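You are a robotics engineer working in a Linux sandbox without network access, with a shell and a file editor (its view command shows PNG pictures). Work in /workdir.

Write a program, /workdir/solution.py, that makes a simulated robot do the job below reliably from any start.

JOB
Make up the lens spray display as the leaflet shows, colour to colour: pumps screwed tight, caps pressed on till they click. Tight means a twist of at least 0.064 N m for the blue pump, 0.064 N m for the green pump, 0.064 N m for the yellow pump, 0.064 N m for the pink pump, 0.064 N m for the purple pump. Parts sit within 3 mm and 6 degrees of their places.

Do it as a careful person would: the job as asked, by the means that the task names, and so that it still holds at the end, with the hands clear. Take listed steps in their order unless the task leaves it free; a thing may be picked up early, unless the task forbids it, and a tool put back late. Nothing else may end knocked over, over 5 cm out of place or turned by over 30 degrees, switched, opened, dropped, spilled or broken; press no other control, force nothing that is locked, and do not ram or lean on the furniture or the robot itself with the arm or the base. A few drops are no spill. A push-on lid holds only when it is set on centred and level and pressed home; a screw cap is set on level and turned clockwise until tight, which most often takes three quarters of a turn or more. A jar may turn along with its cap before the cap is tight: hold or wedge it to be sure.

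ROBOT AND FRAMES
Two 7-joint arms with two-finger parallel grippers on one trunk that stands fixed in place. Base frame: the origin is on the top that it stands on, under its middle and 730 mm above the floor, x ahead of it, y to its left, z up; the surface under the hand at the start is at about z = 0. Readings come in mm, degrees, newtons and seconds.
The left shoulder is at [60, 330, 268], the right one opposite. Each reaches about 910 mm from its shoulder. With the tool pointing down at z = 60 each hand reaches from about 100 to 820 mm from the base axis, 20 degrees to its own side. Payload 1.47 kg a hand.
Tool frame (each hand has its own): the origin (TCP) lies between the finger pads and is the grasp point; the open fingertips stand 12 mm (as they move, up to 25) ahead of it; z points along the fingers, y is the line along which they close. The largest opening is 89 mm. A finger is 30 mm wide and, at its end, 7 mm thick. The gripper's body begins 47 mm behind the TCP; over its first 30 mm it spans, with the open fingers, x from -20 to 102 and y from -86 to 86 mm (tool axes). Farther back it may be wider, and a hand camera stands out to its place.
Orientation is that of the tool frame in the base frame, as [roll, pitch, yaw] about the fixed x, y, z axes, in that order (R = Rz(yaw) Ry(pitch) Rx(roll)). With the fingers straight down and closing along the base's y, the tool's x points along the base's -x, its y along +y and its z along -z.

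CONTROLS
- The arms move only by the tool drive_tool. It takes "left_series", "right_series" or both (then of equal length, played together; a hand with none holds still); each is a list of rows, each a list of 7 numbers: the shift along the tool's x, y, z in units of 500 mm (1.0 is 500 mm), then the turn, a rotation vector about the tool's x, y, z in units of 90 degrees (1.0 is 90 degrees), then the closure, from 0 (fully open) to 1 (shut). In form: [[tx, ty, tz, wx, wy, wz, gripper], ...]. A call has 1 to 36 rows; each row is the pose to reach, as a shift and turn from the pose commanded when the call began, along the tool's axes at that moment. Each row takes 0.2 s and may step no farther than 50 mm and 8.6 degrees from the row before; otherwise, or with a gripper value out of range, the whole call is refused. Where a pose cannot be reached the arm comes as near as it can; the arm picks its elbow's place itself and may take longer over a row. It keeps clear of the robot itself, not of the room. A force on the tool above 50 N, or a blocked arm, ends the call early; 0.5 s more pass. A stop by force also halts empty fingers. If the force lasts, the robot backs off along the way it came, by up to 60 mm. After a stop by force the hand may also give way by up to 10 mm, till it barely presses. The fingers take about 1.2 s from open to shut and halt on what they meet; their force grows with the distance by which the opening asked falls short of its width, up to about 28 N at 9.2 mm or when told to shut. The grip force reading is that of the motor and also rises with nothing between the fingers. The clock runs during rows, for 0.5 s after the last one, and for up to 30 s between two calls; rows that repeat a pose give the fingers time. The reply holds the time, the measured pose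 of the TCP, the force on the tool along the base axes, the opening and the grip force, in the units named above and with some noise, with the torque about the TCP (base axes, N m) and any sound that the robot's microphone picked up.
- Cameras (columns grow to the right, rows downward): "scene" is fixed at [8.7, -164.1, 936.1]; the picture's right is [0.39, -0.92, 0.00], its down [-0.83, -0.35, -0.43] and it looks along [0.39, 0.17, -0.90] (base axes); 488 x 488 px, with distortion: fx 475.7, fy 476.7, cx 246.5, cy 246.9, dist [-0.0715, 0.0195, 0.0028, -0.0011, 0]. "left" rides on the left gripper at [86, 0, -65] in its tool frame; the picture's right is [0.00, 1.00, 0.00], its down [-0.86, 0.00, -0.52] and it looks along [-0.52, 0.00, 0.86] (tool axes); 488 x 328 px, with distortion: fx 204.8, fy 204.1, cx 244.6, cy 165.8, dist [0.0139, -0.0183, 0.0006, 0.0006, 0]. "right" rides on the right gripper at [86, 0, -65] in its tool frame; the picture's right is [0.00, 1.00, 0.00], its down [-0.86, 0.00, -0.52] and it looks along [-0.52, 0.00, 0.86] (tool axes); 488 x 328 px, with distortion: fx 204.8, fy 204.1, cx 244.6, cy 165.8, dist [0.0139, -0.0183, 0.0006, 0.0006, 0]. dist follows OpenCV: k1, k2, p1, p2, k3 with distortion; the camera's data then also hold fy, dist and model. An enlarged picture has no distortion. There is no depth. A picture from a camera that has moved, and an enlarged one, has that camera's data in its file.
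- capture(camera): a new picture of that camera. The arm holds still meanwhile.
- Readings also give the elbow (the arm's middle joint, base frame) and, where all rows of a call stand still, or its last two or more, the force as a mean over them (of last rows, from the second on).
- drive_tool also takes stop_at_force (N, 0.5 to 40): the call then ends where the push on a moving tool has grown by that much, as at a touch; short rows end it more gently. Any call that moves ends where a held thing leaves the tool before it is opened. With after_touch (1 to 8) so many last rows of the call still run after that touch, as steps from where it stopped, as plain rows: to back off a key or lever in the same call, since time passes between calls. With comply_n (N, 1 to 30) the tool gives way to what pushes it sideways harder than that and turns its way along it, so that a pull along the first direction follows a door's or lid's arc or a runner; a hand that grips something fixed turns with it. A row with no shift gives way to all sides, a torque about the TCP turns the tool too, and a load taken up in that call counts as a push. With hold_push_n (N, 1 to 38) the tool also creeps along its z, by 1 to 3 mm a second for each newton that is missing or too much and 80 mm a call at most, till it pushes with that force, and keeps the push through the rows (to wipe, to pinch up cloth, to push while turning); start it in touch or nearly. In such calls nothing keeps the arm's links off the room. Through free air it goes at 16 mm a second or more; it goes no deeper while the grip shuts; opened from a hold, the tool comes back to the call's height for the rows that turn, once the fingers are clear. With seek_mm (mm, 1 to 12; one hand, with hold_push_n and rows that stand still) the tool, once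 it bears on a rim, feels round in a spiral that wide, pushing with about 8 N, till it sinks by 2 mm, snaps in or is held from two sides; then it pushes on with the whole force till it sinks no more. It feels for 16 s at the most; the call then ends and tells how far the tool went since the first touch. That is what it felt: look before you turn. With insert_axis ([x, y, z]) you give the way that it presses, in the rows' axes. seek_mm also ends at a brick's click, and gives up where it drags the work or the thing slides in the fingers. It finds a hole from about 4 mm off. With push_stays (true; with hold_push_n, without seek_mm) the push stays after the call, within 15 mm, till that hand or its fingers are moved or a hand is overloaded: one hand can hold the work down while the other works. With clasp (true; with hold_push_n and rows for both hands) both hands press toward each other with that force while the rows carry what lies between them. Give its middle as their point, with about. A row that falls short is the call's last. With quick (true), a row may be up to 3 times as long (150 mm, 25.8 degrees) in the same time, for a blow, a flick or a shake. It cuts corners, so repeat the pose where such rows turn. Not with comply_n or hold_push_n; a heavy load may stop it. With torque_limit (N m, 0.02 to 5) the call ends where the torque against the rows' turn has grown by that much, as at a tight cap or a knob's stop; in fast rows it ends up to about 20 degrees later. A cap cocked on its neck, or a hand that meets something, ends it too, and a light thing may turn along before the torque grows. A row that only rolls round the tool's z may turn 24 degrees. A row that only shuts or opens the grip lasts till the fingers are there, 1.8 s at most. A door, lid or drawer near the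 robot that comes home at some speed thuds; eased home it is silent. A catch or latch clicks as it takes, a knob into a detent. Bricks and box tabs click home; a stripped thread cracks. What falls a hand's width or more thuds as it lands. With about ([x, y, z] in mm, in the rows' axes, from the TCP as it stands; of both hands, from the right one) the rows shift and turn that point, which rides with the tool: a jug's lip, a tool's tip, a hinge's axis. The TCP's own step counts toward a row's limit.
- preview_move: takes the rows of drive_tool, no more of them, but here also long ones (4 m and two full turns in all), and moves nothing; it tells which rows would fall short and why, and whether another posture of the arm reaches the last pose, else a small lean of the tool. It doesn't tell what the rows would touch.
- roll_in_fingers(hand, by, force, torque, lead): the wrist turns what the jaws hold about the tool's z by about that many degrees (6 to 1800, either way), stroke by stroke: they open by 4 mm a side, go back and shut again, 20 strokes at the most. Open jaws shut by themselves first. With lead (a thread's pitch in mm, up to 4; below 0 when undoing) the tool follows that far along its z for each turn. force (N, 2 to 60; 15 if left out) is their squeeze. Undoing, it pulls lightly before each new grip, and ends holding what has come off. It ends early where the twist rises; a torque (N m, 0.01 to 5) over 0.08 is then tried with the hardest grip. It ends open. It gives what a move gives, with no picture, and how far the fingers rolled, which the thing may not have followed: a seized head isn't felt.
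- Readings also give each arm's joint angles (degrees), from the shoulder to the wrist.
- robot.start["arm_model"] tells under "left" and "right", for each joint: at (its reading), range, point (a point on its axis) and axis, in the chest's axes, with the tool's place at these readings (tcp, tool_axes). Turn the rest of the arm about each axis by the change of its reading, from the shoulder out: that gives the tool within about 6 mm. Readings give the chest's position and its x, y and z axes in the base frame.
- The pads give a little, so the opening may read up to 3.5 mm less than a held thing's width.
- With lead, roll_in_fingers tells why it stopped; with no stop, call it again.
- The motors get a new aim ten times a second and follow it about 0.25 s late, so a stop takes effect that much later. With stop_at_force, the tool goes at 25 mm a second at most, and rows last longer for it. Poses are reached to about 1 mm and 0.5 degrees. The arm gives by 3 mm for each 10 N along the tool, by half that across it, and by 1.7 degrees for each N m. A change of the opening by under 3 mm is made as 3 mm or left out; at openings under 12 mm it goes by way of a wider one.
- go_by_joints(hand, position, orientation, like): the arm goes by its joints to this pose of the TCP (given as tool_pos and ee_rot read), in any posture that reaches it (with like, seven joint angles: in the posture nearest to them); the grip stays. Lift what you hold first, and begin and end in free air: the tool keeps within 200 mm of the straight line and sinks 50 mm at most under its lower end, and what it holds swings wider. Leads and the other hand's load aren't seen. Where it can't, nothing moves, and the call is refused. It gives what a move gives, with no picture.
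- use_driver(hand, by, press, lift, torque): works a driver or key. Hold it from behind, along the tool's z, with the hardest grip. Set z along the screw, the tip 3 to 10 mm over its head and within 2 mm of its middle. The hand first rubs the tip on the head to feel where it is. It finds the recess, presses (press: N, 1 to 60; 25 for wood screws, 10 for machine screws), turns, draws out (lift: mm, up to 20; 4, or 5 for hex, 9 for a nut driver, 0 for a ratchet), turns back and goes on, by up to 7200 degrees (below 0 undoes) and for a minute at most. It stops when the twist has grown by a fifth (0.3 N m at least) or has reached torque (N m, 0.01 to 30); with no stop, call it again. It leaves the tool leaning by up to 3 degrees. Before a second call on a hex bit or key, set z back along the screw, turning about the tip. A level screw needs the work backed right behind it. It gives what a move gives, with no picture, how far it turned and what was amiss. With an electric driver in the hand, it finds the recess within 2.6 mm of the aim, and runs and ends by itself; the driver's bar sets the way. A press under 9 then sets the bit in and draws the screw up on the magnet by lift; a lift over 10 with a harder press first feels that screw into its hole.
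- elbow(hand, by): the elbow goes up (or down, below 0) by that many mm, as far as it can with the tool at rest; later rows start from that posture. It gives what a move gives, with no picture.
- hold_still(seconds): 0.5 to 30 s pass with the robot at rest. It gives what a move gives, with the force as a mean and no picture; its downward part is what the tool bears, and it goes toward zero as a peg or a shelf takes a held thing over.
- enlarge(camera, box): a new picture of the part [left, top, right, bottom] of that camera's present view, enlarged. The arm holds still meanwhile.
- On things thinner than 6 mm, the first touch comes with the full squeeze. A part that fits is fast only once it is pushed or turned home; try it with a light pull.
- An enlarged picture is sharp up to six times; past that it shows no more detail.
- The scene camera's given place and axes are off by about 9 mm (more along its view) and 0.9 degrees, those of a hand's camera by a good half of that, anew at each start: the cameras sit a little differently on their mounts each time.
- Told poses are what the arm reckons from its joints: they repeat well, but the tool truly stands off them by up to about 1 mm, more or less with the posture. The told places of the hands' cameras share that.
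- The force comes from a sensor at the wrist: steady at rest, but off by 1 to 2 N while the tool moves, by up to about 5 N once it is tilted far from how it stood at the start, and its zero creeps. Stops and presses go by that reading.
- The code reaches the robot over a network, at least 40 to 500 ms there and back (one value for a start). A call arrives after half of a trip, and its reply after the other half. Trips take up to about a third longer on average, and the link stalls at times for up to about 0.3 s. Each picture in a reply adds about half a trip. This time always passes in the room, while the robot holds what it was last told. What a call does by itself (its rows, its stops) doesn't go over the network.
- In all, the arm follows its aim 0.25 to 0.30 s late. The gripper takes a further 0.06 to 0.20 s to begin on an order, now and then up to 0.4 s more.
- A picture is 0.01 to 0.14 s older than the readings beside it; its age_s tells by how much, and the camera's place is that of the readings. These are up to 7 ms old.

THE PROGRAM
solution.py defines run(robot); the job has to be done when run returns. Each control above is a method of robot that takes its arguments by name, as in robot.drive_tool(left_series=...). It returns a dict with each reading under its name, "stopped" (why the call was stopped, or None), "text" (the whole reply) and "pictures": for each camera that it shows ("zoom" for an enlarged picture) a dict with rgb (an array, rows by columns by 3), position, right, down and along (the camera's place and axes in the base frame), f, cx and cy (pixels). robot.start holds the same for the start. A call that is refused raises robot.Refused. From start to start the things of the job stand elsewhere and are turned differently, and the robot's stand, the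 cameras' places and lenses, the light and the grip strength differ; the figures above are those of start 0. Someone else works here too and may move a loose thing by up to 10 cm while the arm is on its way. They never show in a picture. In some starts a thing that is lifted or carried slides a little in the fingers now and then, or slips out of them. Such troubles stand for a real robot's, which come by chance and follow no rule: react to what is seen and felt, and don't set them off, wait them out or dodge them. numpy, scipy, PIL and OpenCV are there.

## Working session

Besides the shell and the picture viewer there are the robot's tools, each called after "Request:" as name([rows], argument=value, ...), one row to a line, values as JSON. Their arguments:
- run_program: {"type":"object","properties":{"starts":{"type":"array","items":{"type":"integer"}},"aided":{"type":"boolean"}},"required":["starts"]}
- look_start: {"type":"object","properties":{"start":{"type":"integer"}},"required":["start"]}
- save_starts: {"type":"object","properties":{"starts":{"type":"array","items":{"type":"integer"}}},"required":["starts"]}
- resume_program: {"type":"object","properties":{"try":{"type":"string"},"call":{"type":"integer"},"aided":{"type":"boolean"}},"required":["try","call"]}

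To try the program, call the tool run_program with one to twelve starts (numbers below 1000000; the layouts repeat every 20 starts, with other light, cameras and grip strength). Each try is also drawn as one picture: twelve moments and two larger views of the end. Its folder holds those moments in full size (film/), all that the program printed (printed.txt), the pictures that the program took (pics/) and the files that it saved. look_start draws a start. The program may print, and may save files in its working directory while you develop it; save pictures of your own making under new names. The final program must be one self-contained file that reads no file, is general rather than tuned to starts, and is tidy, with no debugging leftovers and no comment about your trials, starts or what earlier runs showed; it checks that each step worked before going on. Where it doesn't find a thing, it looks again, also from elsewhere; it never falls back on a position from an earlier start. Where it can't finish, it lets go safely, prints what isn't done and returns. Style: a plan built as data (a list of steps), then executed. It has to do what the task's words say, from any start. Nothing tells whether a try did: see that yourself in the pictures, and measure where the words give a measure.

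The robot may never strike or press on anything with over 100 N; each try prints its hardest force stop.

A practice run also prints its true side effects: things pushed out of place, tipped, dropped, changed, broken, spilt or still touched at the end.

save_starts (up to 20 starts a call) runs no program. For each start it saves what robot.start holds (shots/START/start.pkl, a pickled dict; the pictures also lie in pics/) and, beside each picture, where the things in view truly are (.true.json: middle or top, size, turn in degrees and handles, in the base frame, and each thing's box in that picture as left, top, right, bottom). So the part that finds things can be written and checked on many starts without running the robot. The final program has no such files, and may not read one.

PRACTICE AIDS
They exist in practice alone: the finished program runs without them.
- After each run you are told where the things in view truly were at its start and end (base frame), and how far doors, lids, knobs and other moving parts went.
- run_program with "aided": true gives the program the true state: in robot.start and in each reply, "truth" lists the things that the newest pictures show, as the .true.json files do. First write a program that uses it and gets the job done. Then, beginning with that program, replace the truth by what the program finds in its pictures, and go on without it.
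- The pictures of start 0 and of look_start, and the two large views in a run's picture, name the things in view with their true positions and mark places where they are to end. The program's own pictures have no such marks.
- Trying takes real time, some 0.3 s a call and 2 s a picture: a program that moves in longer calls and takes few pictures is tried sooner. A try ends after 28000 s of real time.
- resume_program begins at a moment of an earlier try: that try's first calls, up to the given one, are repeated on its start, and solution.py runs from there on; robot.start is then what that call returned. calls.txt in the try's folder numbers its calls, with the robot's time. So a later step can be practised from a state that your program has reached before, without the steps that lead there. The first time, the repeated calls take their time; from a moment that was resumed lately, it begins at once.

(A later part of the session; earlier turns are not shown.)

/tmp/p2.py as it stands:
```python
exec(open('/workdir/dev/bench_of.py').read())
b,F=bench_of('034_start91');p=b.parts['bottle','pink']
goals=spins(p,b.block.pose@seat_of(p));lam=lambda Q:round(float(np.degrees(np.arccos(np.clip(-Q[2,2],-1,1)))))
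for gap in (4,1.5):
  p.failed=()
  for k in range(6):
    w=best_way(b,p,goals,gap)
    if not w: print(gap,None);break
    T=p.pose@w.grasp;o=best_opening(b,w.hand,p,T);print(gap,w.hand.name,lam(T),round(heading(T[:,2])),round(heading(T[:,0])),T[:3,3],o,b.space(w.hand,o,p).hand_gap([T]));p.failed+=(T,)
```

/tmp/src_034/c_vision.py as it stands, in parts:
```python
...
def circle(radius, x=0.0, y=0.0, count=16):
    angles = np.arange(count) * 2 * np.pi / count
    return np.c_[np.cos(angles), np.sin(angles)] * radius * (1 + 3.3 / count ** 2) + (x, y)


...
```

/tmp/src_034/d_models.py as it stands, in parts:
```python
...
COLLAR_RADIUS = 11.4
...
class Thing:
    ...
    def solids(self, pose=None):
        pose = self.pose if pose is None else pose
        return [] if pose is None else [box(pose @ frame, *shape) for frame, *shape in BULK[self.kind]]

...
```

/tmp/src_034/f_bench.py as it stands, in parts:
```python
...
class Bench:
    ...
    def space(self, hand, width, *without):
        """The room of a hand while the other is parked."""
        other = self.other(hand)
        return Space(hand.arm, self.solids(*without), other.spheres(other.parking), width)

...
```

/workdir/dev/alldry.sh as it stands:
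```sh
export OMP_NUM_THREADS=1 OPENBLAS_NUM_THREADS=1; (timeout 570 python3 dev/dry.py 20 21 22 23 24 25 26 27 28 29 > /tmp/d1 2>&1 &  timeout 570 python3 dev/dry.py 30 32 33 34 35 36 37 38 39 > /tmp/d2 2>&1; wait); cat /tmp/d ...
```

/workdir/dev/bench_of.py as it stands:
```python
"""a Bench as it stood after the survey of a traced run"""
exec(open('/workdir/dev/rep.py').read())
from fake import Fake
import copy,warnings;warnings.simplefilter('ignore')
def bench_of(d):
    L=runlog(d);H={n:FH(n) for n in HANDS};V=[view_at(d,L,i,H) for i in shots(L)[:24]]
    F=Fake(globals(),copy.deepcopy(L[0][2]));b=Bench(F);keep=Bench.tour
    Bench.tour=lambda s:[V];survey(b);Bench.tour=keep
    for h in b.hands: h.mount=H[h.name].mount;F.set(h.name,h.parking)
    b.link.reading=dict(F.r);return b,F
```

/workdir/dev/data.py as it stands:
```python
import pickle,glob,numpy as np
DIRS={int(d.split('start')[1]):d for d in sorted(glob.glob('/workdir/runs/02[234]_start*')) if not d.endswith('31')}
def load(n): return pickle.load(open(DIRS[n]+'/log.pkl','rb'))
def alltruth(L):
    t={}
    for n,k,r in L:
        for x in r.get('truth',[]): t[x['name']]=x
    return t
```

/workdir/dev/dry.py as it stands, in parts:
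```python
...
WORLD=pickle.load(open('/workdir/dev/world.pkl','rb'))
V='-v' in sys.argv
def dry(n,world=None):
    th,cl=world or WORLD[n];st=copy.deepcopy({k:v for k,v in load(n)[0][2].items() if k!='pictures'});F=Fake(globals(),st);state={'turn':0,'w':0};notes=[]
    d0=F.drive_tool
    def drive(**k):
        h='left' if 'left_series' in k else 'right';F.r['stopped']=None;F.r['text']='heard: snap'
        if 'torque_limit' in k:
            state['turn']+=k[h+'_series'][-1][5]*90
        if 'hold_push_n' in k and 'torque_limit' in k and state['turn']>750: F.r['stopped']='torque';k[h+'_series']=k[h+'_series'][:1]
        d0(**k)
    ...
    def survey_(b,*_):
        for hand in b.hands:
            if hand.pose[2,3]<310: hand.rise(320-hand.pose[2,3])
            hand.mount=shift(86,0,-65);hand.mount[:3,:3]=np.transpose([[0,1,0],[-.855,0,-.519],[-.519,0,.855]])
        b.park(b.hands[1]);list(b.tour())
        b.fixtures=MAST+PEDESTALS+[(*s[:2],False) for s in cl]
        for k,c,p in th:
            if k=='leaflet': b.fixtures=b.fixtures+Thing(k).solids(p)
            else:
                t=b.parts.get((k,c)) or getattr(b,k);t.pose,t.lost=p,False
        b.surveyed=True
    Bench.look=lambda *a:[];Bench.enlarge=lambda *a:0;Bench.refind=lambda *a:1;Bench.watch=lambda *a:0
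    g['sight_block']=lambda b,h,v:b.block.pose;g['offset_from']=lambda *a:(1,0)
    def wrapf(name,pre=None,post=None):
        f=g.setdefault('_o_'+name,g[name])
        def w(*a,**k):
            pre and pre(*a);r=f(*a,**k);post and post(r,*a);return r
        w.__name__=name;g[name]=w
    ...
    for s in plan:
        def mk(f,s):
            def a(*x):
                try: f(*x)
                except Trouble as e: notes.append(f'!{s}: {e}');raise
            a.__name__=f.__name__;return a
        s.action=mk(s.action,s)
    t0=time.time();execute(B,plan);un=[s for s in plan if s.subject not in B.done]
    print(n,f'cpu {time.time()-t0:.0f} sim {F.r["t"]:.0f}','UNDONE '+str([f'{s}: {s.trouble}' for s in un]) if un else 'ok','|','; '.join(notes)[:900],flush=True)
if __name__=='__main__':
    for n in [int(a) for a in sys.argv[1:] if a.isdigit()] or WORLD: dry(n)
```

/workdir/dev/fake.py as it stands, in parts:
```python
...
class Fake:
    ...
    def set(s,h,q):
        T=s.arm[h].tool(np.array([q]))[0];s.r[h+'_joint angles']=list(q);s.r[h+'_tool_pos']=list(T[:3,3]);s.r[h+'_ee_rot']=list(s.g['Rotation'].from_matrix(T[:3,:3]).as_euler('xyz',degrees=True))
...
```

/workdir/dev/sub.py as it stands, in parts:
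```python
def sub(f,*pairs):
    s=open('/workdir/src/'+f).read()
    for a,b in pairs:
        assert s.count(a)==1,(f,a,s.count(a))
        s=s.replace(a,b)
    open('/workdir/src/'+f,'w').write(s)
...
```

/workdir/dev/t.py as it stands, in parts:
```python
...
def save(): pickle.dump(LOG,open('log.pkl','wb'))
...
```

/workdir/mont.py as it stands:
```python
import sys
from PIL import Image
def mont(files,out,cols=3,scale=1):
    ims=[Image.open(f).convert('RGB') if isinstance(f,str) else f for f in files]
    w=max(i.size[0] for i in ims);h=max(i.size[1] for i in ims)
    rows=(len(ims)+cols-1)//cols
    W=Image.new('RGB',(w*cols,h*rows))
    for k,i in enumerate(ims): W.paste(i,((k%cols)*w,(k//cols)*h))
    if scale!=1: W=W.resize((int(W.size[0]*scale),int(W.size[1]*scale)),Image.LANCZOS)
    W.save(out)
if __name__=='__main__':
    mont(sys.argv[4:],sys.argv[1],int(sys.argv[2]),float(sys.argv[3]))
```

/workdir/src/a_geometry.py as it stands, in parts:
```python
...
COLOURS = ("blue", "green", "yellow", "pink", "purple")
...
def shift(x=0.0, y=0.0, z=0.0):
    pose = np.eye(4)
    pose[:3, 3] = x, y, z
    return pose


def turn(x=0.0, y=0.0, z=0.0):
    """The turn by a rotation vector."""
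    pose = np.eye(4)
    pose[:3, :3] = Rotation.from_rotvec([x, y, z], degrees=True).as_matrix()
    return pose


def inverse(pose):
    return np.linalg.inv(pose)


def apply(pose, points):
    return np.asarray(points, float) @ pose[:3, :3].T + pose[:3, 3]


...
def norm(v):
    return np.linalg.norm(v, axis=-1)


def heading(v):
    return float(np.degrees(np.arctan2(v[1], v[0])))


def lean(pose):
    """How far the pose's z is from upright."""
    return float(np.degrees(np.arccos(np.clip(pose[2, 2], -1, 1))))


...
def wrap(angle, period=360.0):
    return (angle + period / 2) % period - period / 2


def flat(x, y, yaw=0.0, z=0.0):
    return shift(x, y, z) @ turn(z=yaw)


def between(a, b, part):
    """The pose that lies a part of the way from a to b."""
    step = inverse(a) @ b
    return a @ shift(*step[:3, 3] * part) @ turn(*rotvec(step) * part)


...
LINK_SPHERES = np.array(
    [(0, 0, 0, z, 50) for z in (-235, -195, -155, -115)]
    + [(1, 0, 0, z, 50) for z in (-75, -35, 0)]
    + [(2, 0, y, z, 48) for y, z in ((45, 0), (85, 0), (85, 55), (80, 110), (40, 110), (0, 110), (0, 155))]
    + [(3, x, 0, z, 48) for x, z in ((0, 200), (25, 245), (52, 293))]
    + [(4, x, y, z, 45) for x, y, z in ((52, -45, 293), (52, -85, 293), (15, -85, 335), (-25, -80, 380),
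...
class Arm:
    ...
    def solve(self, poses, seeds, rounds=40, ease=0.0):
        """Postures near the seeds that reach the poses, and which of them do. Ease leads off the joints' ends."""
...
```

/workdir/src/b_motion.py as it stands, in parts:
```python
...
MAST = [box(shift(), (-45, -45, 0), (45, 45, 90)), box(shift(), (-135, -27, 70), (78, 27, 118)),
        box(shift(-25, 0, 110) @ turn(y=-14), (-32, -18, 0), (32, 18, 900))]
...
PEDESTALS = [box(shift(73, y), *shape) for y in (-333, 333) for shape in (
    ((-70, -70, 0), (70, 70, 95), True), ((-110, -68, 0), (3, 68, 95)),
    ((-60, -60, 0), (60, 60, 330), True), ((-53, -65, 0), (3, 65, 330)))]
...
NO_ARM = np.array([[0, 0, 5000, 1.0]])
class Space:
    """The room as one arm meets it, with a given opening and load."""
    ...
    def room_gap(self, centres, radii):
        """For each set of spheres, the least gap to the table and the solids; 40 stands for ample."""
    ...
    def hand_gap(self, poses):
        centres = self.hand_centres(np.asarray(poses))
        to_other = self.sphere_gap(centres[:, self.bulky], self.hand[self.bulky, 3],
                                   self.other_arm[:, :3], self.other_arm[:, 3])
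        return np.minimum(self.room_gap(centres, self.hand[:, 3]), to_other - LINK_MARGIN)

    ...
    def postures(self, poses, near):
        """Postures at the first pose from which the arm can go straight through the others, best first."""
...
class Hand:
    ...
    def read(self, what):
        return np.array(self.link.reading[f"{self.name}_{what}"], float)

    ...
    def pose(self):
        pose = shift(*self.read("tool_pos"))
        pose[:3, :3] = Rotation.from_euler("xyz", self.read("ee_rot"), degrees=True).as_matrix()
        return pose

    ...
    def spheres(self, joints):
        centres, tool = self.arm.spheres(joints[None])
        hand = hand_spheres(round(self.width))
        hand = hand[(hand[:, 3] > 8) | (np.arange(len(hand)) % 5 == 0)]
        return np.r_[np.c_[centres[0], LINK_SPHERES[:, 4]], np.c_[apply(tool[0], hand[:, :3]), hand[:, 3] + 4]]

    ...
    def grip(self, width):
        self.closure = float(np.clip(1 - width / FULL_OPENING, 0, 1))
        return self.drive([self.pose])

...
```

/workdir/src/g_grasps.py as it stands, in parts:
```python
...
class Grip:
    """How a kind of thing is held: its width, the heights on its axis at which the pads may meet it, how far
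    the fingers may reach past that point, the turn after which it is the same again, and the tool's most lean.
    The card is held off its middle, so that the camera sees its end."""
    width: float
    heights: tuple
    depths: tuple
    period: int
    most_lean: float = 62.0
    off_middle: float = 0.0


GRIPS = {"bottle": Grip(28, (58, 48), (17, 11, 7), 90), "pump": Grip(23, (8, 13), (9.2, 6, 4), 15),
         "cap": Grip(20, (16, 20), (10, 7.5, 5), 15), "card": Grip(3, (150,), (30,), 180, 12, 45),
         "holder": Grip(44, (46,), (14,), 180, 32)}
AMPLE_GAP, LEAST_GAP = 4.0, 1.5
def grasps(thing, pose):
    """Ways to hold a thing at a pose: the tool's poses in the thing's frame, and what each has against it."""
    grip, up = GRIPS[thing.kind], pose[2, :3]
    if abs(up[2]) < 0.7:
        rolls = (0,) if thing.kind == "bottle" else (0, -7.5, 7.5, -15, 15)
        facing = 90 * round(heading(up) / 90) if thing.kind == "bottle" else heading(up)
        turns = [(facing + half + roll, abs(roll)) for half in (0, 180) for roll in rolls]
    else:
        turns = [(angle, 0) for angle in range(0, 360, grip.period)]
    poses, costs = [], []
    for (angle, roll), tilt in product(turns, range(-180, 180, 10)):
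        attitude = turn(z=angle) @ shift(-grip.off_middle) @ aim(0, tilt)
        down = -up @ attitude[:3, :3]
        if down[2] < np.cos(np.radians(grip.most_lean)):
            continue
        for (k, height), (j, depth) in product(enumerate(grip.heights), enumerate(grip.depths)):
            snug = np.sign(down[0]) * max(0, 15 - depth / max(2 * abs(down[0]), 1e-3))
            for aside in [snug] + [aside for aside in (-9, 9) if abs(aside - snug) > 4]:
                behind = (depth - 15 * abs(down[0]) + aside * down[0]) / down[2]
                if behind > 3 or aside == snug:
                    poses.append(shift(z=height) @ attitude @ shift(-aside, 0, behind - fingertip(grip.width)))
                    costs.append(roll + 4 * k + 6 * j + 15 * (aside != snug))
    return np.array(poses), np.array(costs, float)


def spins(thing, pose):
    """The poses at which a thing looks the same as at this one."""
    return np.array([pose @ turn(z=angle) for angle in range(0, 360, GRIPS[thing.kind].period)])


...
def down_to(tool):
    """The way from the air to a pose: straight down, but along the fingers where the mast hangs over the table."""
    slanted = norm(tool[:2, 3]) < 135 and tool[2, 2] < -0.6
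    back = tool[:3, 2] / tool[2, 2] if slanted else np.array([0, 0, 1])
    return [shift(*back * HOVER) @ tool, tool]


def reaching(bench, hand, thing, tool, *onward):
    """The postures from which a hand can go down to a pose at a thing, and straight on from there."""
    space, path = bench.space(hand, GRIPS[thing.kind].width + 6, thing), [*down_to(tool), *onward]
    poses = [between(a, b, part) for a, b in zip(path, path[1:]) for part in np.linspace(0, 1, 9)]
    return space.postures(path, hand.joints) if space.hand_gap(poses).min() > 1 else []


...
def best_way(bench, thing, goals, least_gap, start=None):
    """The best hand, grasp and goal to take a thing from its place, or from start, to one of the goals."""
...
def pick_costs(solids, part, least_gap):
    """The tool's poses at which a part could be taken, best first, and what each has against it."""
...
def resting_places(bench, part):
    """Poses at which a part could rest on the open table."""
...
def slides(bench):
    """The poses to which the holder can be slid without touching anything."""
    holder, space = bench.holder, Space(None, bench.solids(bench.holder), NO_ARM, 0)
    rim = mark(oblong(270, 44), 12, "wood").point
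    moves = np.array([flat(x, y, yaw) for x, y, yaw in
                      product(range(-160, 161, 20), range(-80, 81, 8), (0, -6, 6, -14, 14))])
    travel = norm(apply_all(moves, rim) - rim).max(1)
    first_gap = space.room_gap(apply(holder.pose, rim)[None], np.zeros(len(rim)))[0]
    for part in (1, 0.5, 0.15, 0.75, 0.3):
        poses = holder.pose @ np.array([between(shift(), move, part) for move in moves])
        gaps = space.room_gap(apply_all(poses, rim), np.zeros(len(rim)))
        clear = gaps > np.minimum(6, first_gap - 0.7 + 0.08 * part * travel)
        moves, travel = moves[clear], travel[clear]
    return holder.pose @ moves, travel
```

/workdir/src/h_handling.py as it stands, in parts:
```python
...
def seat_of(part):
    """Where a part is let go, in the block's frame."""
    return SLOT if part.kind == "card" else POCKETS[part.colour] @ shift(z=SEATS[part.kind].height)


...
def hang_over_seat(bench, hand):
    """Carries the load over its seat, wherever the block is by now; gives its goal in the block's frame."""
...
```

```bash
cd /workdir; cat > /tmp/g1.py <<'E'
exec(open('/workdir/dev/off.py').read())
W=pickle.load(open('/workdir/dev/world.pkl','rb'))
def pts(k,p):
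    t=Thing(k,None,p)
    if k=='pump': return np.array([apply(p,(0,0,z)) for z in np.linspace(-48,34,12)])
    return p[None,:3,3]
G={}
for n,(th,cl) in W.items():
    for k,c,p in th:
        if k not in('bottle','pump','cap'):continue
        ctr=apply(p,(0,0,-7 if k=='pump' else 0))
        if ctr[2]>40: print('in holder',n,c);continue
        G.setdefault((k,'pos'),[]).append(ctr[:2])
        for k2,c2,p2 in th:
            if p2 is p: continue
            if k2 in('bottle','pump','cap'): d=norm(ctr[:2]-apply(p2,(0,0,-7 if k2=='pump' else 0))[:2])
            else: d=Space(None,Thing(k2).solids(p2)[:1] if k2!='leaflet' else Thing(k2).solids(p2),NO_ARM,0).room_gap(np.array([[[*ctr[:2],40.0 if k2=='card' else 15.]]])+(0,0,0),np.array([0.]))[0] if 0 else min(norm(np.maximum(abs(apply(inverse(s[0]),ctr)[:2])-s[1][:2],0)) for s in Thing(k2).solids(p2))
            G.setdefault((k,k2),[]).append(d)
        G.setdefault((k,'clutter'),[]).append(min(norm(np.maximum(abs(apply(inverse(s[0]),ctr)[:2])-s[1][:2],0)) for s in cl))
        G.setdefault((k,'ped'),[]).append(norm(abs(ctr[:2])-(73,333)));G.setdefault((k,'mast'),[]).append(norm(ctr[:2]))
for k,v in sorted(G.items()):
    if k[1]=='pos': v=np.array(v);print(k,v.min(0),v.max(0))
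    else: print(k,np.sort(v)[:5].round())
im=np.full((700,1000,3),255,np.uint8)
for k,col in(('bottle',(255,0,0)),('pump',(0,150,0)),('cap',(0,0,255))):
    for x,y in G[k,'pos']: cv2.circle(im,(int(500-y),int(650-x)),4,col,-1)
for y in(-333,0,333):cv2.circle(im,(500-y,650-73*(y!=0)),50,(0,0,0),1)
Image.fromarray(im).save('/tmp/m.png')
for n,(th,cl) in W.items(): print(n,[(k,*p[:2,3].round(),round(heading(p[:,0]))) for k,c,p in th if k in('block','holder','stand')])
E
python3 /tmp/g1.py
```

```text
in holder 20 green
in holder 28 blue
in holder 35 yellow
in holder 38 pink
('bottle', 'block') [39. 42. 43. 44. 47.]
('bottle', 'bottle') [57. 57. 57. 57. 64.]
('bottle', 'cap') [51. 52. 53. 54. 57.]
('bottle', 'card') [ 85. 175. 178. 189. 233.]
('bottle', 'clutter') [14. 22. 34. 38. 45.]
('bottle', 'holder') [36. 40. 41. 46. 52.]
('bottle', 'leaflet') [25. 29. 41. 45. 54.]
('bottle', 'mast') [127. 130. 140. 144. 158.]
('bottle', 'ped') [ 92.  98.  98. 125. 131.]
('bottle', 'pos') [  35.83 -166.68] [538.04 355.69]
('bottle', 'pump') [47. 60. 63. 66. 68.]
('bottle', 'stand') [ 66. 156. 158. 168. 223.]
('cap', 'block') [26. 27. 27. 29. 31.]
('cap', 'bottle') [51. 52. 53. 54. 57.]
('cap', 'cap') [41. 41. 50. 50. 51.]
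('cap', 'card') [55. 59. 60. 64. 64.]
('cap', 'clutter') [28. 36. 49. 59. 72.]
('cap', 'holder') [25. 31. 34. 36. 36.]
('cap', 'leaflet') [35. 37. 44. 46. 54.]
('cap', 'mast') [ 91.  91.  96. 114. 119.]
('cap', 'ped') [101. 139. 148. 153. 157.]
('cap', 'pos') [  65.61 -310.27] [577.8  342.29]
('cap', 'pump') [46. 54. 55. 56. 57.]
('cap', 'stand') [36. 40. 42. 46. 47.]
('pump', 'block') [31. 37. 37. 40. 42.]
('pump', 'bottle') [47. 60. 63. 66. 72.]
('pump', 'cap') [46. 54. 55. 56. 57.]
('pump', 'card') [58. 60. 68. 70. 74.]
('pump', 'clutter') [47. 75. 90. 92. 93.]
('pump', 'holder') [ 8. 13. 14. 15. 18.]
('pump', 'leaflet') [ 6.  9. 10. 11. 12.]
('pump', 'mast') [110. 129. 134. 165. 180.]
('pump', 'ped') [125. 134. 147. 168. 201.]
('pump', 'pos') [ 106.1  -369.58] [567.62 295.06]
('pump', 'pump') [57. 57. 60. 60. 62.]
('pump', 'stand') [40. 48. 49. 50. 56.]
20 [('block', np.float64(361.0), np.float64(-54.0), -88), ('holder', np.float64(525.0), np.float64(-79.0), 86), ('stand', np.float64(407.0), np.float64(-319.0), 179)]
21 [('block', np.float64(379.0), np.float64(21.0), -90), ('holder', np.float64(504.0), np.float64(21.0), 90), ('stand', np.float64(363.0), np.float64(-201.0), -1)]
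22 [('block', np.float64(330.0), np.float64(-29.0), -90), ('holder', np.float64(455.0), np.float64(-29.0), 90), ('stand', np.float64(330.0), np.float64(-254.0), 0)]
23 [('block', np.float64(330.0), np.float64(21.0), -90), ('holder', np.float64(455.0), np.float64(20.0), 90), ('stand', np.float64(336.0), np.float64(-230.0), 5)]
24 [('block', np.float64(330.0), np.float64(20.0), -90), ('holder', np.float64(456.0), np.float64(20.0), 90), ('stand', np.float64(356.0), np.float64(-242.0), 31)]
25 [('block', np.float64(380.0), np.float64(20.0), -90), ('holder', np.float64(505.0), np.float64(20.0), 90), ('stand', np.float64(341.0), np.float64(-237.0), 148)]
26 [('block', np.float64(286.0), np.float64(33.0), -82), ('holder', np.float64(455.0), np.float64(20.0), 90), ('stand', np.float64(315.0), np.float64(-245.0), 2)]
27 [('block', np.float64(348.0), np.float64(-13.0), -99), ('holder', np.float64(505.0), np.float64(20.0), 90), ('stand', np.float64(355.0), np.float64(-194.0), 2)]
28 [('block', np.float64(336.0), np.float64(-17.0), 80), ('holder', np.float64(505.0), np.float64(21.0), 90), ('stand', np.float64(345.0), np.float64(-219.0), 178)]
29 [('block', np.float64(336.0), np.float64(64.0), -85), ('holder', np.float64(454.0), np.float64(20.0), 90), ('stand', np.float64(380.0), np.float64(577.0), 87)]
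30 [('block', np.float64(360.0), np.float64(-66.0), -89), ('holder', np.float64(505.0), np.float64(-81.0), 90), ('stand', np.float64(358.0), np.float64(-353.0), 1)]
32 [('block', np.float64(413.0), np.float64(-85.0), -89), ('holder', np.float64(506.0), np.float64(-80.0), 90), ('stand', np.float64(272.0), np.float64(-311.0), 177)]
33 [('block', np.float64(403.0), np.float64(15.0), -93), ('holder', np.float64(505.0), np.float64(20.0), 90), ('stand', np.float64(396.0), np.float64(-207.0), 162)]
34 [('block', np.float64(395.0), np.float64(-73.0), -91), ('holder', np.float64(505.0), np.float64(-81.0), 90), ('stand', np.float64(333.0), np.float64(-249.0), 4)]
35 [('block', np.float64(384.0), np.float64(-121.0), -88), ('holder', np.float64(534.0), np.float64(-16.0), 91), ('stand', np.float64(437.0), np.float64(-306.0), 180)]
36 [('block', np.float64(331.0), np.float64(1.0), -91), ('holder', np.float64(455.0), np.float64(19.0), 90), ('stand', np.float64(399.0), np.float64(-233.0), 171)]
37 [('block', np.float64(376.0), np.float64(-64.0), -90), ('holder', np.float64(505.0), np.float64(-80.0), 90), ('stand', np.float64(380.0), np.float64(-305.0), 0)]
38 [('block', np.float64(389.0), np.float64(43.0), -75), ('holder', np.float64(506.0), np.float64(20.0), 90), ('stand', np.float64(284.0), np.float64(-221.0), 149)]
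39 [('block', np.float64(346.0), np.float64(-40.0), -96), ('holder', np.float64(505.0), np.float64(-30.0), 90), ('stand', np.float64(460.0), np.float64(-256.0), 175)]
```

View /tmp/m.png

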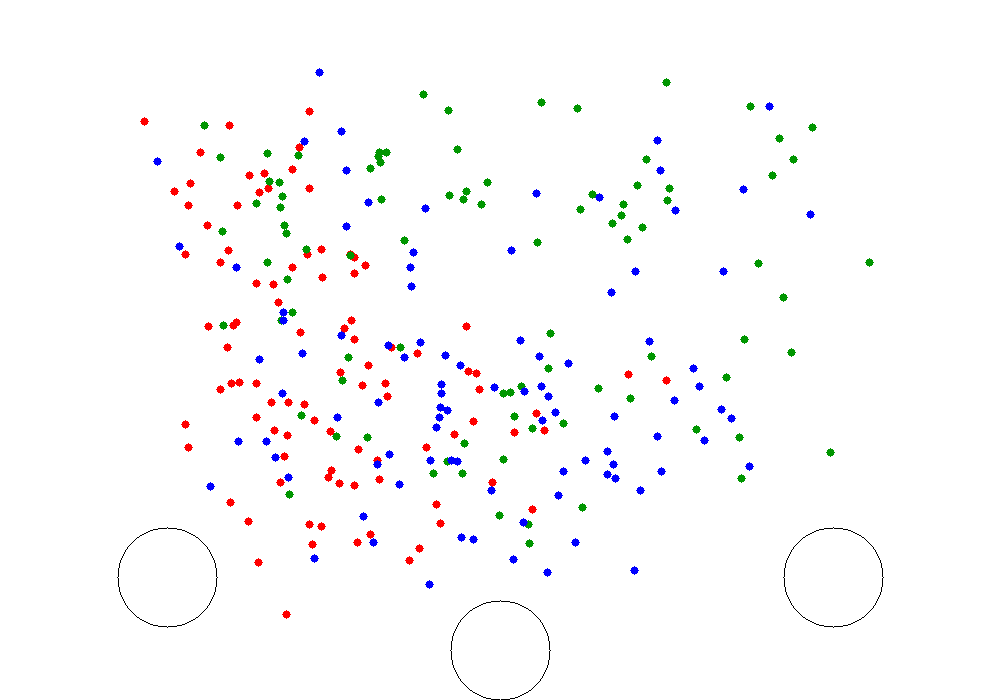

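```bash
cd /workdir; python3 - <<'E'
s=open('dev/dry.py').read()
s=s.replace("""    def wrapf(name""","""    g['enter_slot']=lambda b,h:b.block.pose@hang_over_seat(b,h);g['match']=lambda *a,**k:(1,shift())
    def wrapf(name""")
s=s.replace("t=b.parts.get((k,c)) or getattr(b,k);t.pose,t.lost=p,False\n","t=b.parts.get((k,c)) or getattr(b,k);t.pose,t.lost=p,False\n        b.stand.pose=shift(z=-3)@b.card.pose\n")
s=s.replace("""    print(n,f'cpu""","""    print(tag or n,f'cpu""").replace("def dry(n,world=None):","def dry(n,world=None,tag=None):")
s=s[:s.index("if __name__")]+'''
POOL={k:np.array([apply(p,(0,0,-7*(k=='pump')))[:2] for th,_ in WORLD.values() for kk,c,p in th if kk==k]) for k in('bottle','pump','cap')}
MIN={'bottle':dict(bottle=57,cap=51,pump=52,block=39,holder=36,stand=50,leaflet=25,clutter=25,mast=125,ped=90),
     'cap':dict(bottle=51,cap=41,pump=46,block=26,holder=25,stand=36,leaflet=35,clutter=28,mast=90,ped=95),
     'pump':dict(bottle=52,cap=46,pump=57,block=31,holder=13,stand=40,leaflet=8,clutter=45,mast=110,ped=120)}
def synth(seed):
    r=np.random.default_rng(seed);n=list(WORLD)[seed%len(WORLD)];th,cl=WORLD[n]
    card=[p for k,c,p in th if k=='card'][0]
    out=[(k,c,shift(z=-3)@card if k=='stand' else p) for k,c,p in th if k not in POOL]
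    d2=lambda S,q:min(norm(np.maximum(abs(apply(inverse(s[0]),(*q,s[0][2,3]))[:2])-s[1][:2],0)) for s in S)
    for k in POOL:
        for c in COLOURS:
            while True:
                q=POOL[k][r.integers(len(POOL[k]))]+r.normal(0,25,2);M=MIN[k]
                if q[0]<30 or q[0]>580 or abs(q[1])>375 or norm(q)<M['mast'] or norm(abs(q)-(73,333))<M['ped'] or d2(cl,q)<M['clutter']: continue
                p=flat(*q,r.uniform(0,360))
                if k=='pump': p=p@shift(7,0,COLLAR_RADIUS)@turn(y=90)
                ok=True
                for k2,c2,p2 in out:
                    if k2 in POOL: ok&=norm(q-apply(p2,(0,0,-7*(k2=='pump')))[:2])>M[k2]
                    elif k2!='card': ok&=d2(Thing(k2).solids(p2)[1:2] if k2=='leaflet' else Thing(k2).solids(p2),q)>M[k2]
                if not ok: continue
                S=[s for k2,c2,p2 in out for s in Thing(k2).solids(p2)]+[(*s[:2],False) for s in cl]
                sp=np.array([(0,0,z,rad) for z,rad in ([(z,1.5) for z in range(-48,0,4)]+[(8,11.4),(20,7.5),(27,7.5)] if k=='pump' else [(14,20 if k=='bottle' else 10)])],float)
                if Space(None,[(shift(z=100)@s[0],*s[1:]) for s in S],NO_ARM,0).room_gap(apply(shift(z=100)@p,sp[:,:3])[None],sp[:,3])[0]>2: break
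            out.append((k,c,p))
    return n,(out,cl)
if __name__=='__main__':
    A=[int(a) for a in sys.argv[1:] if a.isdigit()]
    if '-s' in sys.argv:
        for seed in (range(*A) if '-r' in sys.argv else A):
            n,w=synth(seed);dry(n,w,f's{seed}')
    else:
        for n in A or WORLD: dry(n)
'''
open('dev/dry.py','w').write(s)
E
cat > /tmp/e5.py <<'E'
exec(open('/workdir/dev/sub.py').read())
sub('g_grasps.py',('''    the fingers may reach past that point, the turn after which it is the same again, and the tool's most lean.
    The card is held off its middle, so that the camera sees its end."""''','''    the fingers may reach past that point, the turn after which it is the same again, the tool's most lean, and
    how far off the pads' middle it may sit. The card is held off its own middle, so that the camera sees its end."""'''),
('''    off_middle: float = 0.0
''','''    off_middle: float = 0.0
    asides: tuple = (-9, 9)
'''),
('''GRIPS = {"bottle": Grip(28, (58, 48), (17, 11, 7), 90), "pump": Grip(23, (8, 13), (9.2, 6, 4), 15),
         "cap": Grip(20, (16, 20), (10, 7.5, 5), 15), "card": Grip(3, (150,), (30,), 180, 12, 45),
         "holder": Grip(44, (46,), (14,), 180, 32)}''','''GRIPS = {"bottle": Grip(28, (58, 48), (17, 11, 7), 90, asides=(-9, 9, -16, 16)),
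         "pump": Grip(23, (8, 13), (9.2, 6, 4), 15),
         "cap": Grip(20, (16, 20), (10, 7.5, 5), 15),
         "card": Grip(3, (150,), (30,), 180, 12, 45),
         "holder": Grip(44, (46,), (14,), 180, 32)}'''),
('for aside in (-9, 9) if','for aside in grip.asides if'),
('15 * (aside != snug))','1.7 * abs(aside) * (aside != snug))'))
E
python3 /tmp/e5.py; python3 /tmp/p2.py; export OMP_NUM_THREADS=1 OPENBLAS_NUM_THREADS=1; time python3 dev/dry.py -s 0
```

```text
4 left 30 45 -135 [ 34.33 226.17  69.95] 37.0 [3.41]
4 None
1.5 left 30 45 -135 [ 34.33 226.17  69.95] 37.0 [3.41]
1.5 None
s0 cpu 14 sim 593 ok | blue pump:l 20/70 g10.2/6.8; yellow pump:l 8/90 g11.5/6.9; pink pump:r 12/80 g6.0/5.7; purple pump:r 20/70 g10.2/6.8
real	0m14.675s
user	0m14.074s
sys	0m0.395s
```

```bash
cd /workdir; export OMP_NUM_THREADS=1 OPENBLAS_NUM_THREADS=1; (timeout 560 python3 dev/dry.py -s -r 1 41 > /tmp/d1 2>&1 & timeout 560 python3 dev/dry.py -s -r 41 81 > /tmp/d2 2>&1; wait); cat /tmp/d1 /tmp/d2 | wc -l; cat /tmp/d1 /tmp/d2 | grep -v " ok |" | cut -c1-260; cat /tmp/d1 /tmp/d2 | awk '{print $3}' | sort -n | tail -5 | tr '\n' ' '
```

```text
80
s2 cpu 13 sim 502 UNDONE ['fit pump (green pump): no hand can get at the green pump', 'press cap (green cap): its pump is not screwed on'] | blue pump:l 10/80 g10.0/6.7; !fit pump (green pump): the green pump is hard to get at; purple pump:r 20/70 g10.2/6.8; !
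s6 cpu 23 sim 445 UNDONE ['fit pump (blue pump): no hand can get at the blue pump', 'fit pump (yellow pump): no hand can get at the yellow pump', 'press cap (blue cap): its pump is not screwed on', 'press cap (yellow cap): its pump is not screwed on'] | !fit p
s59 cpu 12 sim 515 UNDONE ['fit pump (blue pump): no hand can get at the blue pump', 'press cap (blue cap): its pump is not screwed on'] | !fit pump (blue pump): the blue pump is hard to get at; green pump:r 8/90 g11.5/6.9; yellow pump:r 20/70 g6.7/6.8; pink p
14 14 15 18 23 
```

```bash
cd /workdir; cat > dev/showsyn.py <<'E'
import sys;args=sys.argv[1:];sys.argv=['x'];exec(open('/workdir/dev/dry.py').read().split("if __name__")[0])
COL=dict(blue=(40,90,220),green=(0,160,60),yellow=(220,180,0),pink=(240,100,170),purple=(130,50,200))
ims=[]
for a in args:
    n,(th,cl)=synth(int(a));im=np.full((540,720,3),255,np.uint8)
    S=[(s,(150,150,150)) for s in cl+MAST[:2]+PEDESTALS]+[(s,COL.get(c,(140,100,50))) for k,c,p in th for s in Thing(k).solids(p)]
    for s,col in S:
        c=apply(s[0],list(product(*zip(-s[1],s[1]))))[:,:2];u=np.c_[360-c[:,1]*.8,530-c[:,0]*.8]
        cv2.polylines(im,[cv2.convexHull(u.round().astype(np.int32))],True,col,1)
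    cv2.putText(im,a,(4,18),0,.6,(255,0,0),2);ims.append(Image.fromarray(im))
mont(ims,'/tmp/m.png',2)
E
python3 dev/showsyn.py 2 6 59; cat /tmp/d1 /tmp/d2 | grep -v " ok |" | sed 's/.*| //' | cut -c1-420
```

```text
blue pump:l 10/80 g10.0/6.7; !fit pump (green pump): the green pump is hard to get at; purple pump:r 20/70 g10.2/6.8; !fit pump (green pump): no hand can get at the green pump; !fit pump (green pump): no hand can get at the green pump; !fit pump (green pump): no hand can get at the green pump; !fit pump (green pump): no hand can get at the green pump; !fit pump (green pump): no hand can get at the green pump; !fit pu
!fit pump (blue pump): the blue pump is hard to get at; !fit pump (yellow pump): the yellow pump is hard to get at; !fit pump (purple pump): the purple pump is hard to get at; !fit pump (blue pump): no hand can get at the blue pump; !fit pump (yellow pump): no hand can get at the yellow pump; ASIDE purple pump; purple pump:r 20/70 g9.9/6.8; !fit pump (blue pump): no hand can get at the blue pump; !fit pump (yellow pu
!fit pump (blue pump): the blue pump is hard to get at; green pump:r 8/90 g11.5/6.9; yellow pump:r 20/70 g6.7/6.8; pink pump:r 20/70 g10.2/6.8; purple pump:l 20/70 g10.2/6.8; !fit pump (blue pump): no hand can get at the blue pump; !fit pump (blue pump): no hand can get at the blue pump; !fit pump (blue pump): no hand can get at the blue pump; !fit pump (blue pump): no hand can get at the blue pump; !fit pump (blue p
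```

View /tmp/m.png

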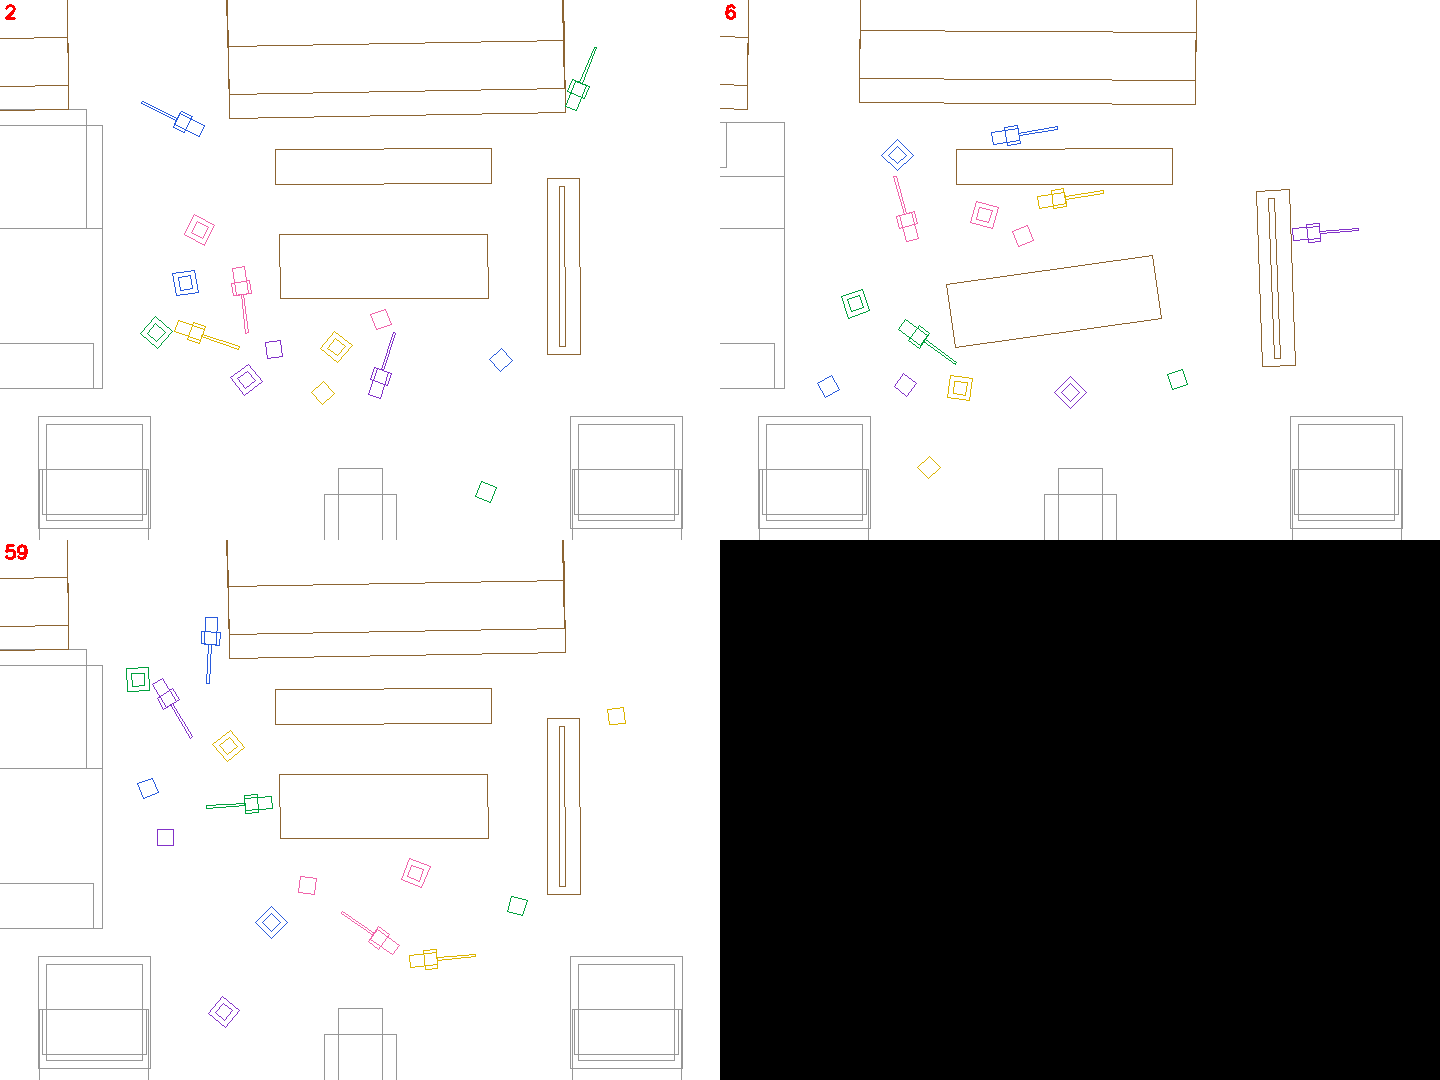

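```bash
cd /workdir; cat > /tmp/g2.py <<'E'
exec(open('/workdir/dev/off.py').read())
W=pickle.load(open('/workdir/dev/world.pkl','rb'));R=[]
for n,(th,cl) in W.items():
    for k,c,p in th:
        if k not in('bottle','pump','cap'):continue
        ctr=apply(p,(0,0,-7 if k=='pump' else 0))
        for k2,c2,p2 in th:
            if k2=='leaflet':
                l=apply(inverse(p2),ctr);d=norm(np.maximum([abs(l[0])-210,-l[1]],0))
                if d<62:R.append((round(d),n,k,round(abs(l[0])-210),round(-l[1]),round(wrap(heading(p[:,2])-heading(p2[:,0]),180)) if k=='pump' else ''))
for r in sorted(R):print(r)
print('holder')
for n,(th,cl) in W.items():
    H=[p for k,c,p in th if k=='holder'][0]
    L=[(apply(inverse(H),apply(p,(0,0,-7)))[:2].round(),round(wrap(heading(p[:,2])-heading(H[:,0]),180))) for k,c,p in th if k=='pump' and p[2,3]<40]
    print(n,[(*map(int,l),a) for l,a in L if abs(l[0])<160 and abs(l[1])<62])
E
python3 /tmp/g2.py
```

```text
(22, 32, 'pump', -113, 22, -32)
(28, 24, 'pump', -173, 28, 0)
(30, 32, 'pump', -188, 30, -13)
(31, 20, 'pump', -154, 31, -76)
(32, 29, 'pump', -168, 32, -8)
(36, 26, 'pump', -163, 36, -20)
(36, 38, 'pump', -52, 36, 3)
(37, 34, 'pump', -138, 37, 8)
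(39, 29, 'pump', 17, 36, 64)
(39, 37, 'pump', 20, 33, 7)
(40, 26, 'pump', -75, 40, 8)
(40, 38, 'bottle', -100, 40, '')
(41, 35, 'pump', -104, 41, -70)
(45, 20, 'cap', 45, 7, '')
(48, 27, 'bottle', -51, 48, '')
(51, 34, 'cap', 38, 34, '')
(53, 38, 'pump', 5, 53, 88)
(60, 23, 'pump', -60, 60, 4)
(60, 24, 'pump', -69, 60, -6)
(61, 39, 'cap', -66, 61, '')
holder
20 []
21 [(-114, 48, -27)]
22 [(124, 45, 21)]
23 [(-147, 44, 6)]
24 [(-132, 30, 25), (23, -44, 0)]
25 [(-8, 37, 3)]
26 [(93, -43, -20), (-158, -9, -82)]
27 [(30, 51, -26)]
28 []
29 [(101, -40, -8)]
30 [(-43, 59, -5), (99, 60, -19)]
32 [(157, -50, -32), (38, -42, -13)]
33 []
34 [(132, -35, 8)]
35 []
36 [(-57, 48, -8)]
37 []
38 [(-98, -36, 3)]
39 [(-138, 56, -50), (67, 54, -11)]
```

```bash
cd /workdir; sed -i "s/np.minimum(6, first_gap - 0.7/np.minimum(3.5, first_gap - 0.7/" src/h_handling.py src/g_grasps.py; grep -n "np.minimum(3.5" src/*.py; python3 - <<'E'
s=open('dev/dry.py').read()
s=s.replace("                    elif k2!='card':","                    elif k2=='leaflet': l=apply(inverse(p2),(*q,0));ok&=l[1]<-M[k2]-14*(k=='pump') or abs(l[0])>255\n                    elif k2!='card':")
open('dev/dry.py','w').write(s)
E
export OMP_NUM_THREADS=1 OPENBLAS_NUM_THREADS=1; (timeout 570 python3 dev/dry.py -s -r 100 150 > /tmp/d1 2>&1 & timeout 570 python3 dev/dry.py -s -r 150 200 > /tmp/d2 2>&1; wait); cat /tmp/d1 /tmp/d2 | wc -l; cat /tmp/d1 /tmp/d2 | grep -v " ok |" | cut -c1-260; cat /tmp/d1 /tmp/d2 | grep -o "![^;]*" | sed 's/blue\|green\|yellow\|pink\|purple/X/g' | sort | uniq -c | sort -rn
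```

```text
src/g_grasps.py:201:        clear = gaps > np.minimum(3.5, first_gap - 0.7 + 0.08 * part * travel)
100
     60 !fit pump (X pump): the X pump is hard to get at
      1 !seat bottle (X bottle): the X bottle is hard to get at
      1 !fit pump (X pump): the right arm finds no way there
      1 !fit pump (X pump): the left arm finds no way there
      1 !fit pump (X pump): the X pump cannot be put there as it is held
```

```bash
cd /workdir; cat > /tmp/p3.py <<'E'
exec(open('/workdir/dev/bench_of.py').read())
b,F=bench_of('034_start91')
for p in b.parts.values(): p.pose=None
def test(kind,xy,yaw):
    p=b.parts[kind,'pink'];p.pose=flat(*xy,yaw)
    if kind=='pump': p.pose=p.pose@shift(7,0,COLLAR_RADIUS)@turn(y=90)
    goals=spins(p,b.block.pose@seat_of(p));r='.'
    for gap,c in ((4,'A'),(1.5,'l')):
        w=best_way(b,p,goals,gap)
        if w: r=c if w.hand.name=='left' else c+'r';break
    else:
        if any(best_way(b,p,spins(p,pl),1.5) for pl in islice(resting_places(b,p),4)): r='s'
    p.pose=None;return r
K=sys.argv[1]
if K=='bottle':
  for d in (92,100,110):
    print(d,[''.join(test('bottle',(73+d*np.cos(np.radians(a)),333+d*np.sin(np.radians(a))),y) for y in range(0,90,15)) for a in (-112,-100,-85,-65,-45,-20)],flush=True)
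  print('mast',[''.join(test('bottle',(125*np.cos(np.radians(a)),125*np.sin(np.radians(a))),y) for y in range(0,90,15)) for a in (0,20,40,60,75)])
else:
  for d in (92,100):
    print('cap',d,[test('cap',(73+d*np.cos(np.radians(a)),333+d*np.sin(np.radians(a))),0) for a in (-112,-100,-85,-65,-45,-20)],flush=True)
  print('cap mast',[test('cap',(88*np.cos(np.radians(a)),88*np.sin(np.radians(a))),0) for a in (-60,-40,-20,0,20,40,60)])
  print('pump ped',[''.join(test('pump',(73+120*np.cos(np.radians(a)),333+120*np.sin(np.radians(a))),y) for y in range(0,360,45)) for a in (-105,-85,-60,-30)],flush=True)
  print('pump mast',[''.join(test('pump',(110*np.cos(np.radians(a)),110*np.sin(np.radians(a))),y) for y in range(0,360,45)) for a in (0,30,60)])
E
export OMP_NUM_THREADS=1 OPENBLAS_NUM_THREADS=1; (python3 /tmp/p3.py bottle > /tmp/d1 2>&1 & python3 /tmp/p3.py cap > /tmp/d2 2>&1; wait); cat /tmp/d1 /tmp/d2
```

```text
92 ['.....l', 'AA...A', 'ArAAArlrA', 'AAAAArAr', 'ArAAAAA', 'AlArAAA']
100 ['A..lAA', 'AArAArAA', 'AAAAAA', 'AAAAAA', 'AAAAAA', 'AAAAAA']
110 ['AAAAAA', 'AAAAAA', 'AAAAAA', 'AAAAAA', 'AAAAAA', 'AAAAAA']
mast ['AAAAAA', 'AAAAAA', 'AAAAAA', 'AAAAAA', 'AAAAAA']
cap 92 ['.', '.', 'lr', 'Ar', 'Ar', 'A']
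cap 100 ['l', 'A', 'A', 'A', 'A', 'A']
cap mast ['A', 'Ar', 'Ar', 'A', 'A', 'A', 'Ar']
pump ped ['AssslAAA', 'AArssAAAA', 'AArssArAAA', 'AAsssAAA']
pump mast ['AAArsssAA', 'AAArArsssA', 'AArArArArssAr']
```

```bash
cd /workdir; cat > /tmp/p4.py <<'E'
exec(open('/workdir/dev/bench_of.py').read())
b,F=bench_of('034_start91')
for p in b.parts.values(): p.pose=None
lam=lambda Q:round(float(np.degrees(np.arccos(np.clip(-Q[2,2],-1,1)))))
p=b.parts['bottle','pink']
for d,a,y in ((92,-112,0),(92,-112,30),(92,-112,45),(92,-100,30),(92,-100,45),(100,-112,15),(100,-112,30)):
    p.pose=flat(73+d*np.cos(np.radians(a)),333+d*np.sin(np.radians(a)),y);picks,costs=pick_costs(b.solids(p),p,1.5);out={}
    for T in picks:
        key=(lam(T),round(heading(T[:,2])),round(heading(T[:,0])));r=''
        path=down_to(T);poses=[between(*path,x) for x in np.linspace(0,1,9)]
        for h in b.hands:
            sp=b.space(h,34,p);alone=Space(h.arm,b.solids(p),NO_ARM,34)
            r+='g' if alone.hand_gap(poses).min()<=1 else 'Y' if len(reaching(b,h,p,T)) else 'o' if len(alone.postures(path,h.joints)) else 'p'
        out.setdefault(key,set()).add(r)
    print(d,a,y,p.pose[:2,3].round(),len(picks),out)
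E
python3 /tmp/p4.py
```

```text
92 -112 0 [ 39. 248.] 6 {(30, 90, -90): {'po'}, (20, 90, -90): {'po'}}
92 -112 30 [ 39. 248.] 2 {(20, 120, -60): {'po'}}
92 -112 45 [ 39. 248.] 0 {}
92 -100 30 [ 57. 242.] 4 {(20, 120, -60): {'po'}, (30, 120, -60): {'po'}}
92 -100 45 [ 57. 242.] 4 {(20, 45, -135): {'po'}, (20, 135, -45): {'po'}}
100 -112 15 [ 36. 240.] 8 {(20, 105, -75): {'po'}, (30, 105, -75): {'po'}}
100 -112 30 [ 36. 240.] 6 {(30, 120, -60): {'po'}, (20, 120, -60): {'po'}}
```

```bash
cd /workdir; cat > /tmp/p5.py <<'E'
exec(open('/workdir/dev/bench_of.py').read())
b,F=bench_of('034_start91')
for p in b.parts.values(): p.pose=None
lam=lambda Q:round(float(np.degrees(np.arccos(np.clip(-Q[2,2],-1,1)))))
p=b.parts['bottle','pink'];Lh,h=b.hands;O=Lh.spheres(Lh.parking);print(Lh.parking,h.parking);print(O[:20].round())
for d,a,y in ((92,-112,0),(92,-100,30),(92,-100,45),(100,-112,30)):
    p.pose=flat(73+d*np.cos(np.radians(a)),333+d*np.sin(np.radians(a)),y);picks,costs=pick_costs(b.solids(p),p,1.5)
    for T in picks[:2]:
        alone=Space(h.arm,b.solids(p),NO_ARM,34);path=down_to(T);Q=alone.postures(path,h.joints);best_=[]
        for q in Q:
            g=[]
            for P in (path[0],between(*path,.5),path[1]):
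                q=h.arm.solve(P,q[None],rounds=8)[0][0];S=h.spheres(q);G=norm(S[:,None,:3]-O[:,:3])-S[:,None,3]-O[:,3];k=np.unravel_index(G.argmin(),G.shape);g.append((round(G.min()),int(k[0]),int(k[1])))
            best_.append(min(g))
        print(d,a,y,lam(T),sorted(best_)[-1],len(LINK_SPHERES))
E
python3 /tmp/p5.py
```

```text
[ 38.3  -43.65 -19.05 135.51 -22.1   90.87 115.26] [ 38.31 -43.65 -19.04 135.51 -22.08  90.88 115.26]
[[ 60. 330.  33.  50.]
 [ 60. 330.  73.  50.]
 [ 60. 330. 113.  50.]
 [ 60. 330. 153.  50.]
 [ 60. 330. 193.  50.]
 [ 60. 330. 233.  50.]
 [ 60. 330. 268.  50.]
 [ 32. 295. 268.  48.]
 [  7. 263. 268.  48.]
 [-22. 287. 308.  48.]
 [-49. 314. 348.  48.]
 [-24. 346. 348.  48.]
 [  1. 377. 348.  48.]
 [-24. 396. 380.  48.]
 [-48. 416. 413.  48.]
 [-54. 431. 462.  48.]
 [-60. 447. 514.  48.]
 [-42. 487. 505.  45.]
 [-26. 522. 496.  45.]
 [ 18. 511. 529.  45.]]
92 -112 0 30 (-24, 51, 8) 35
92 -112 0 30 (-23, 51, 8) 35
92 -100 30 20 (-11, 51, 8) 35
92 -100 30 20 (-10, 51, 8) 35
92 -100 45 20 (-40, 49, 8) 35
92 -100 45 20 (-9, 51, 8) 35
100 -112 30 30 (-12, 51, 8) 35
100 -112 30 20 (-33, 51, 8) 35
```

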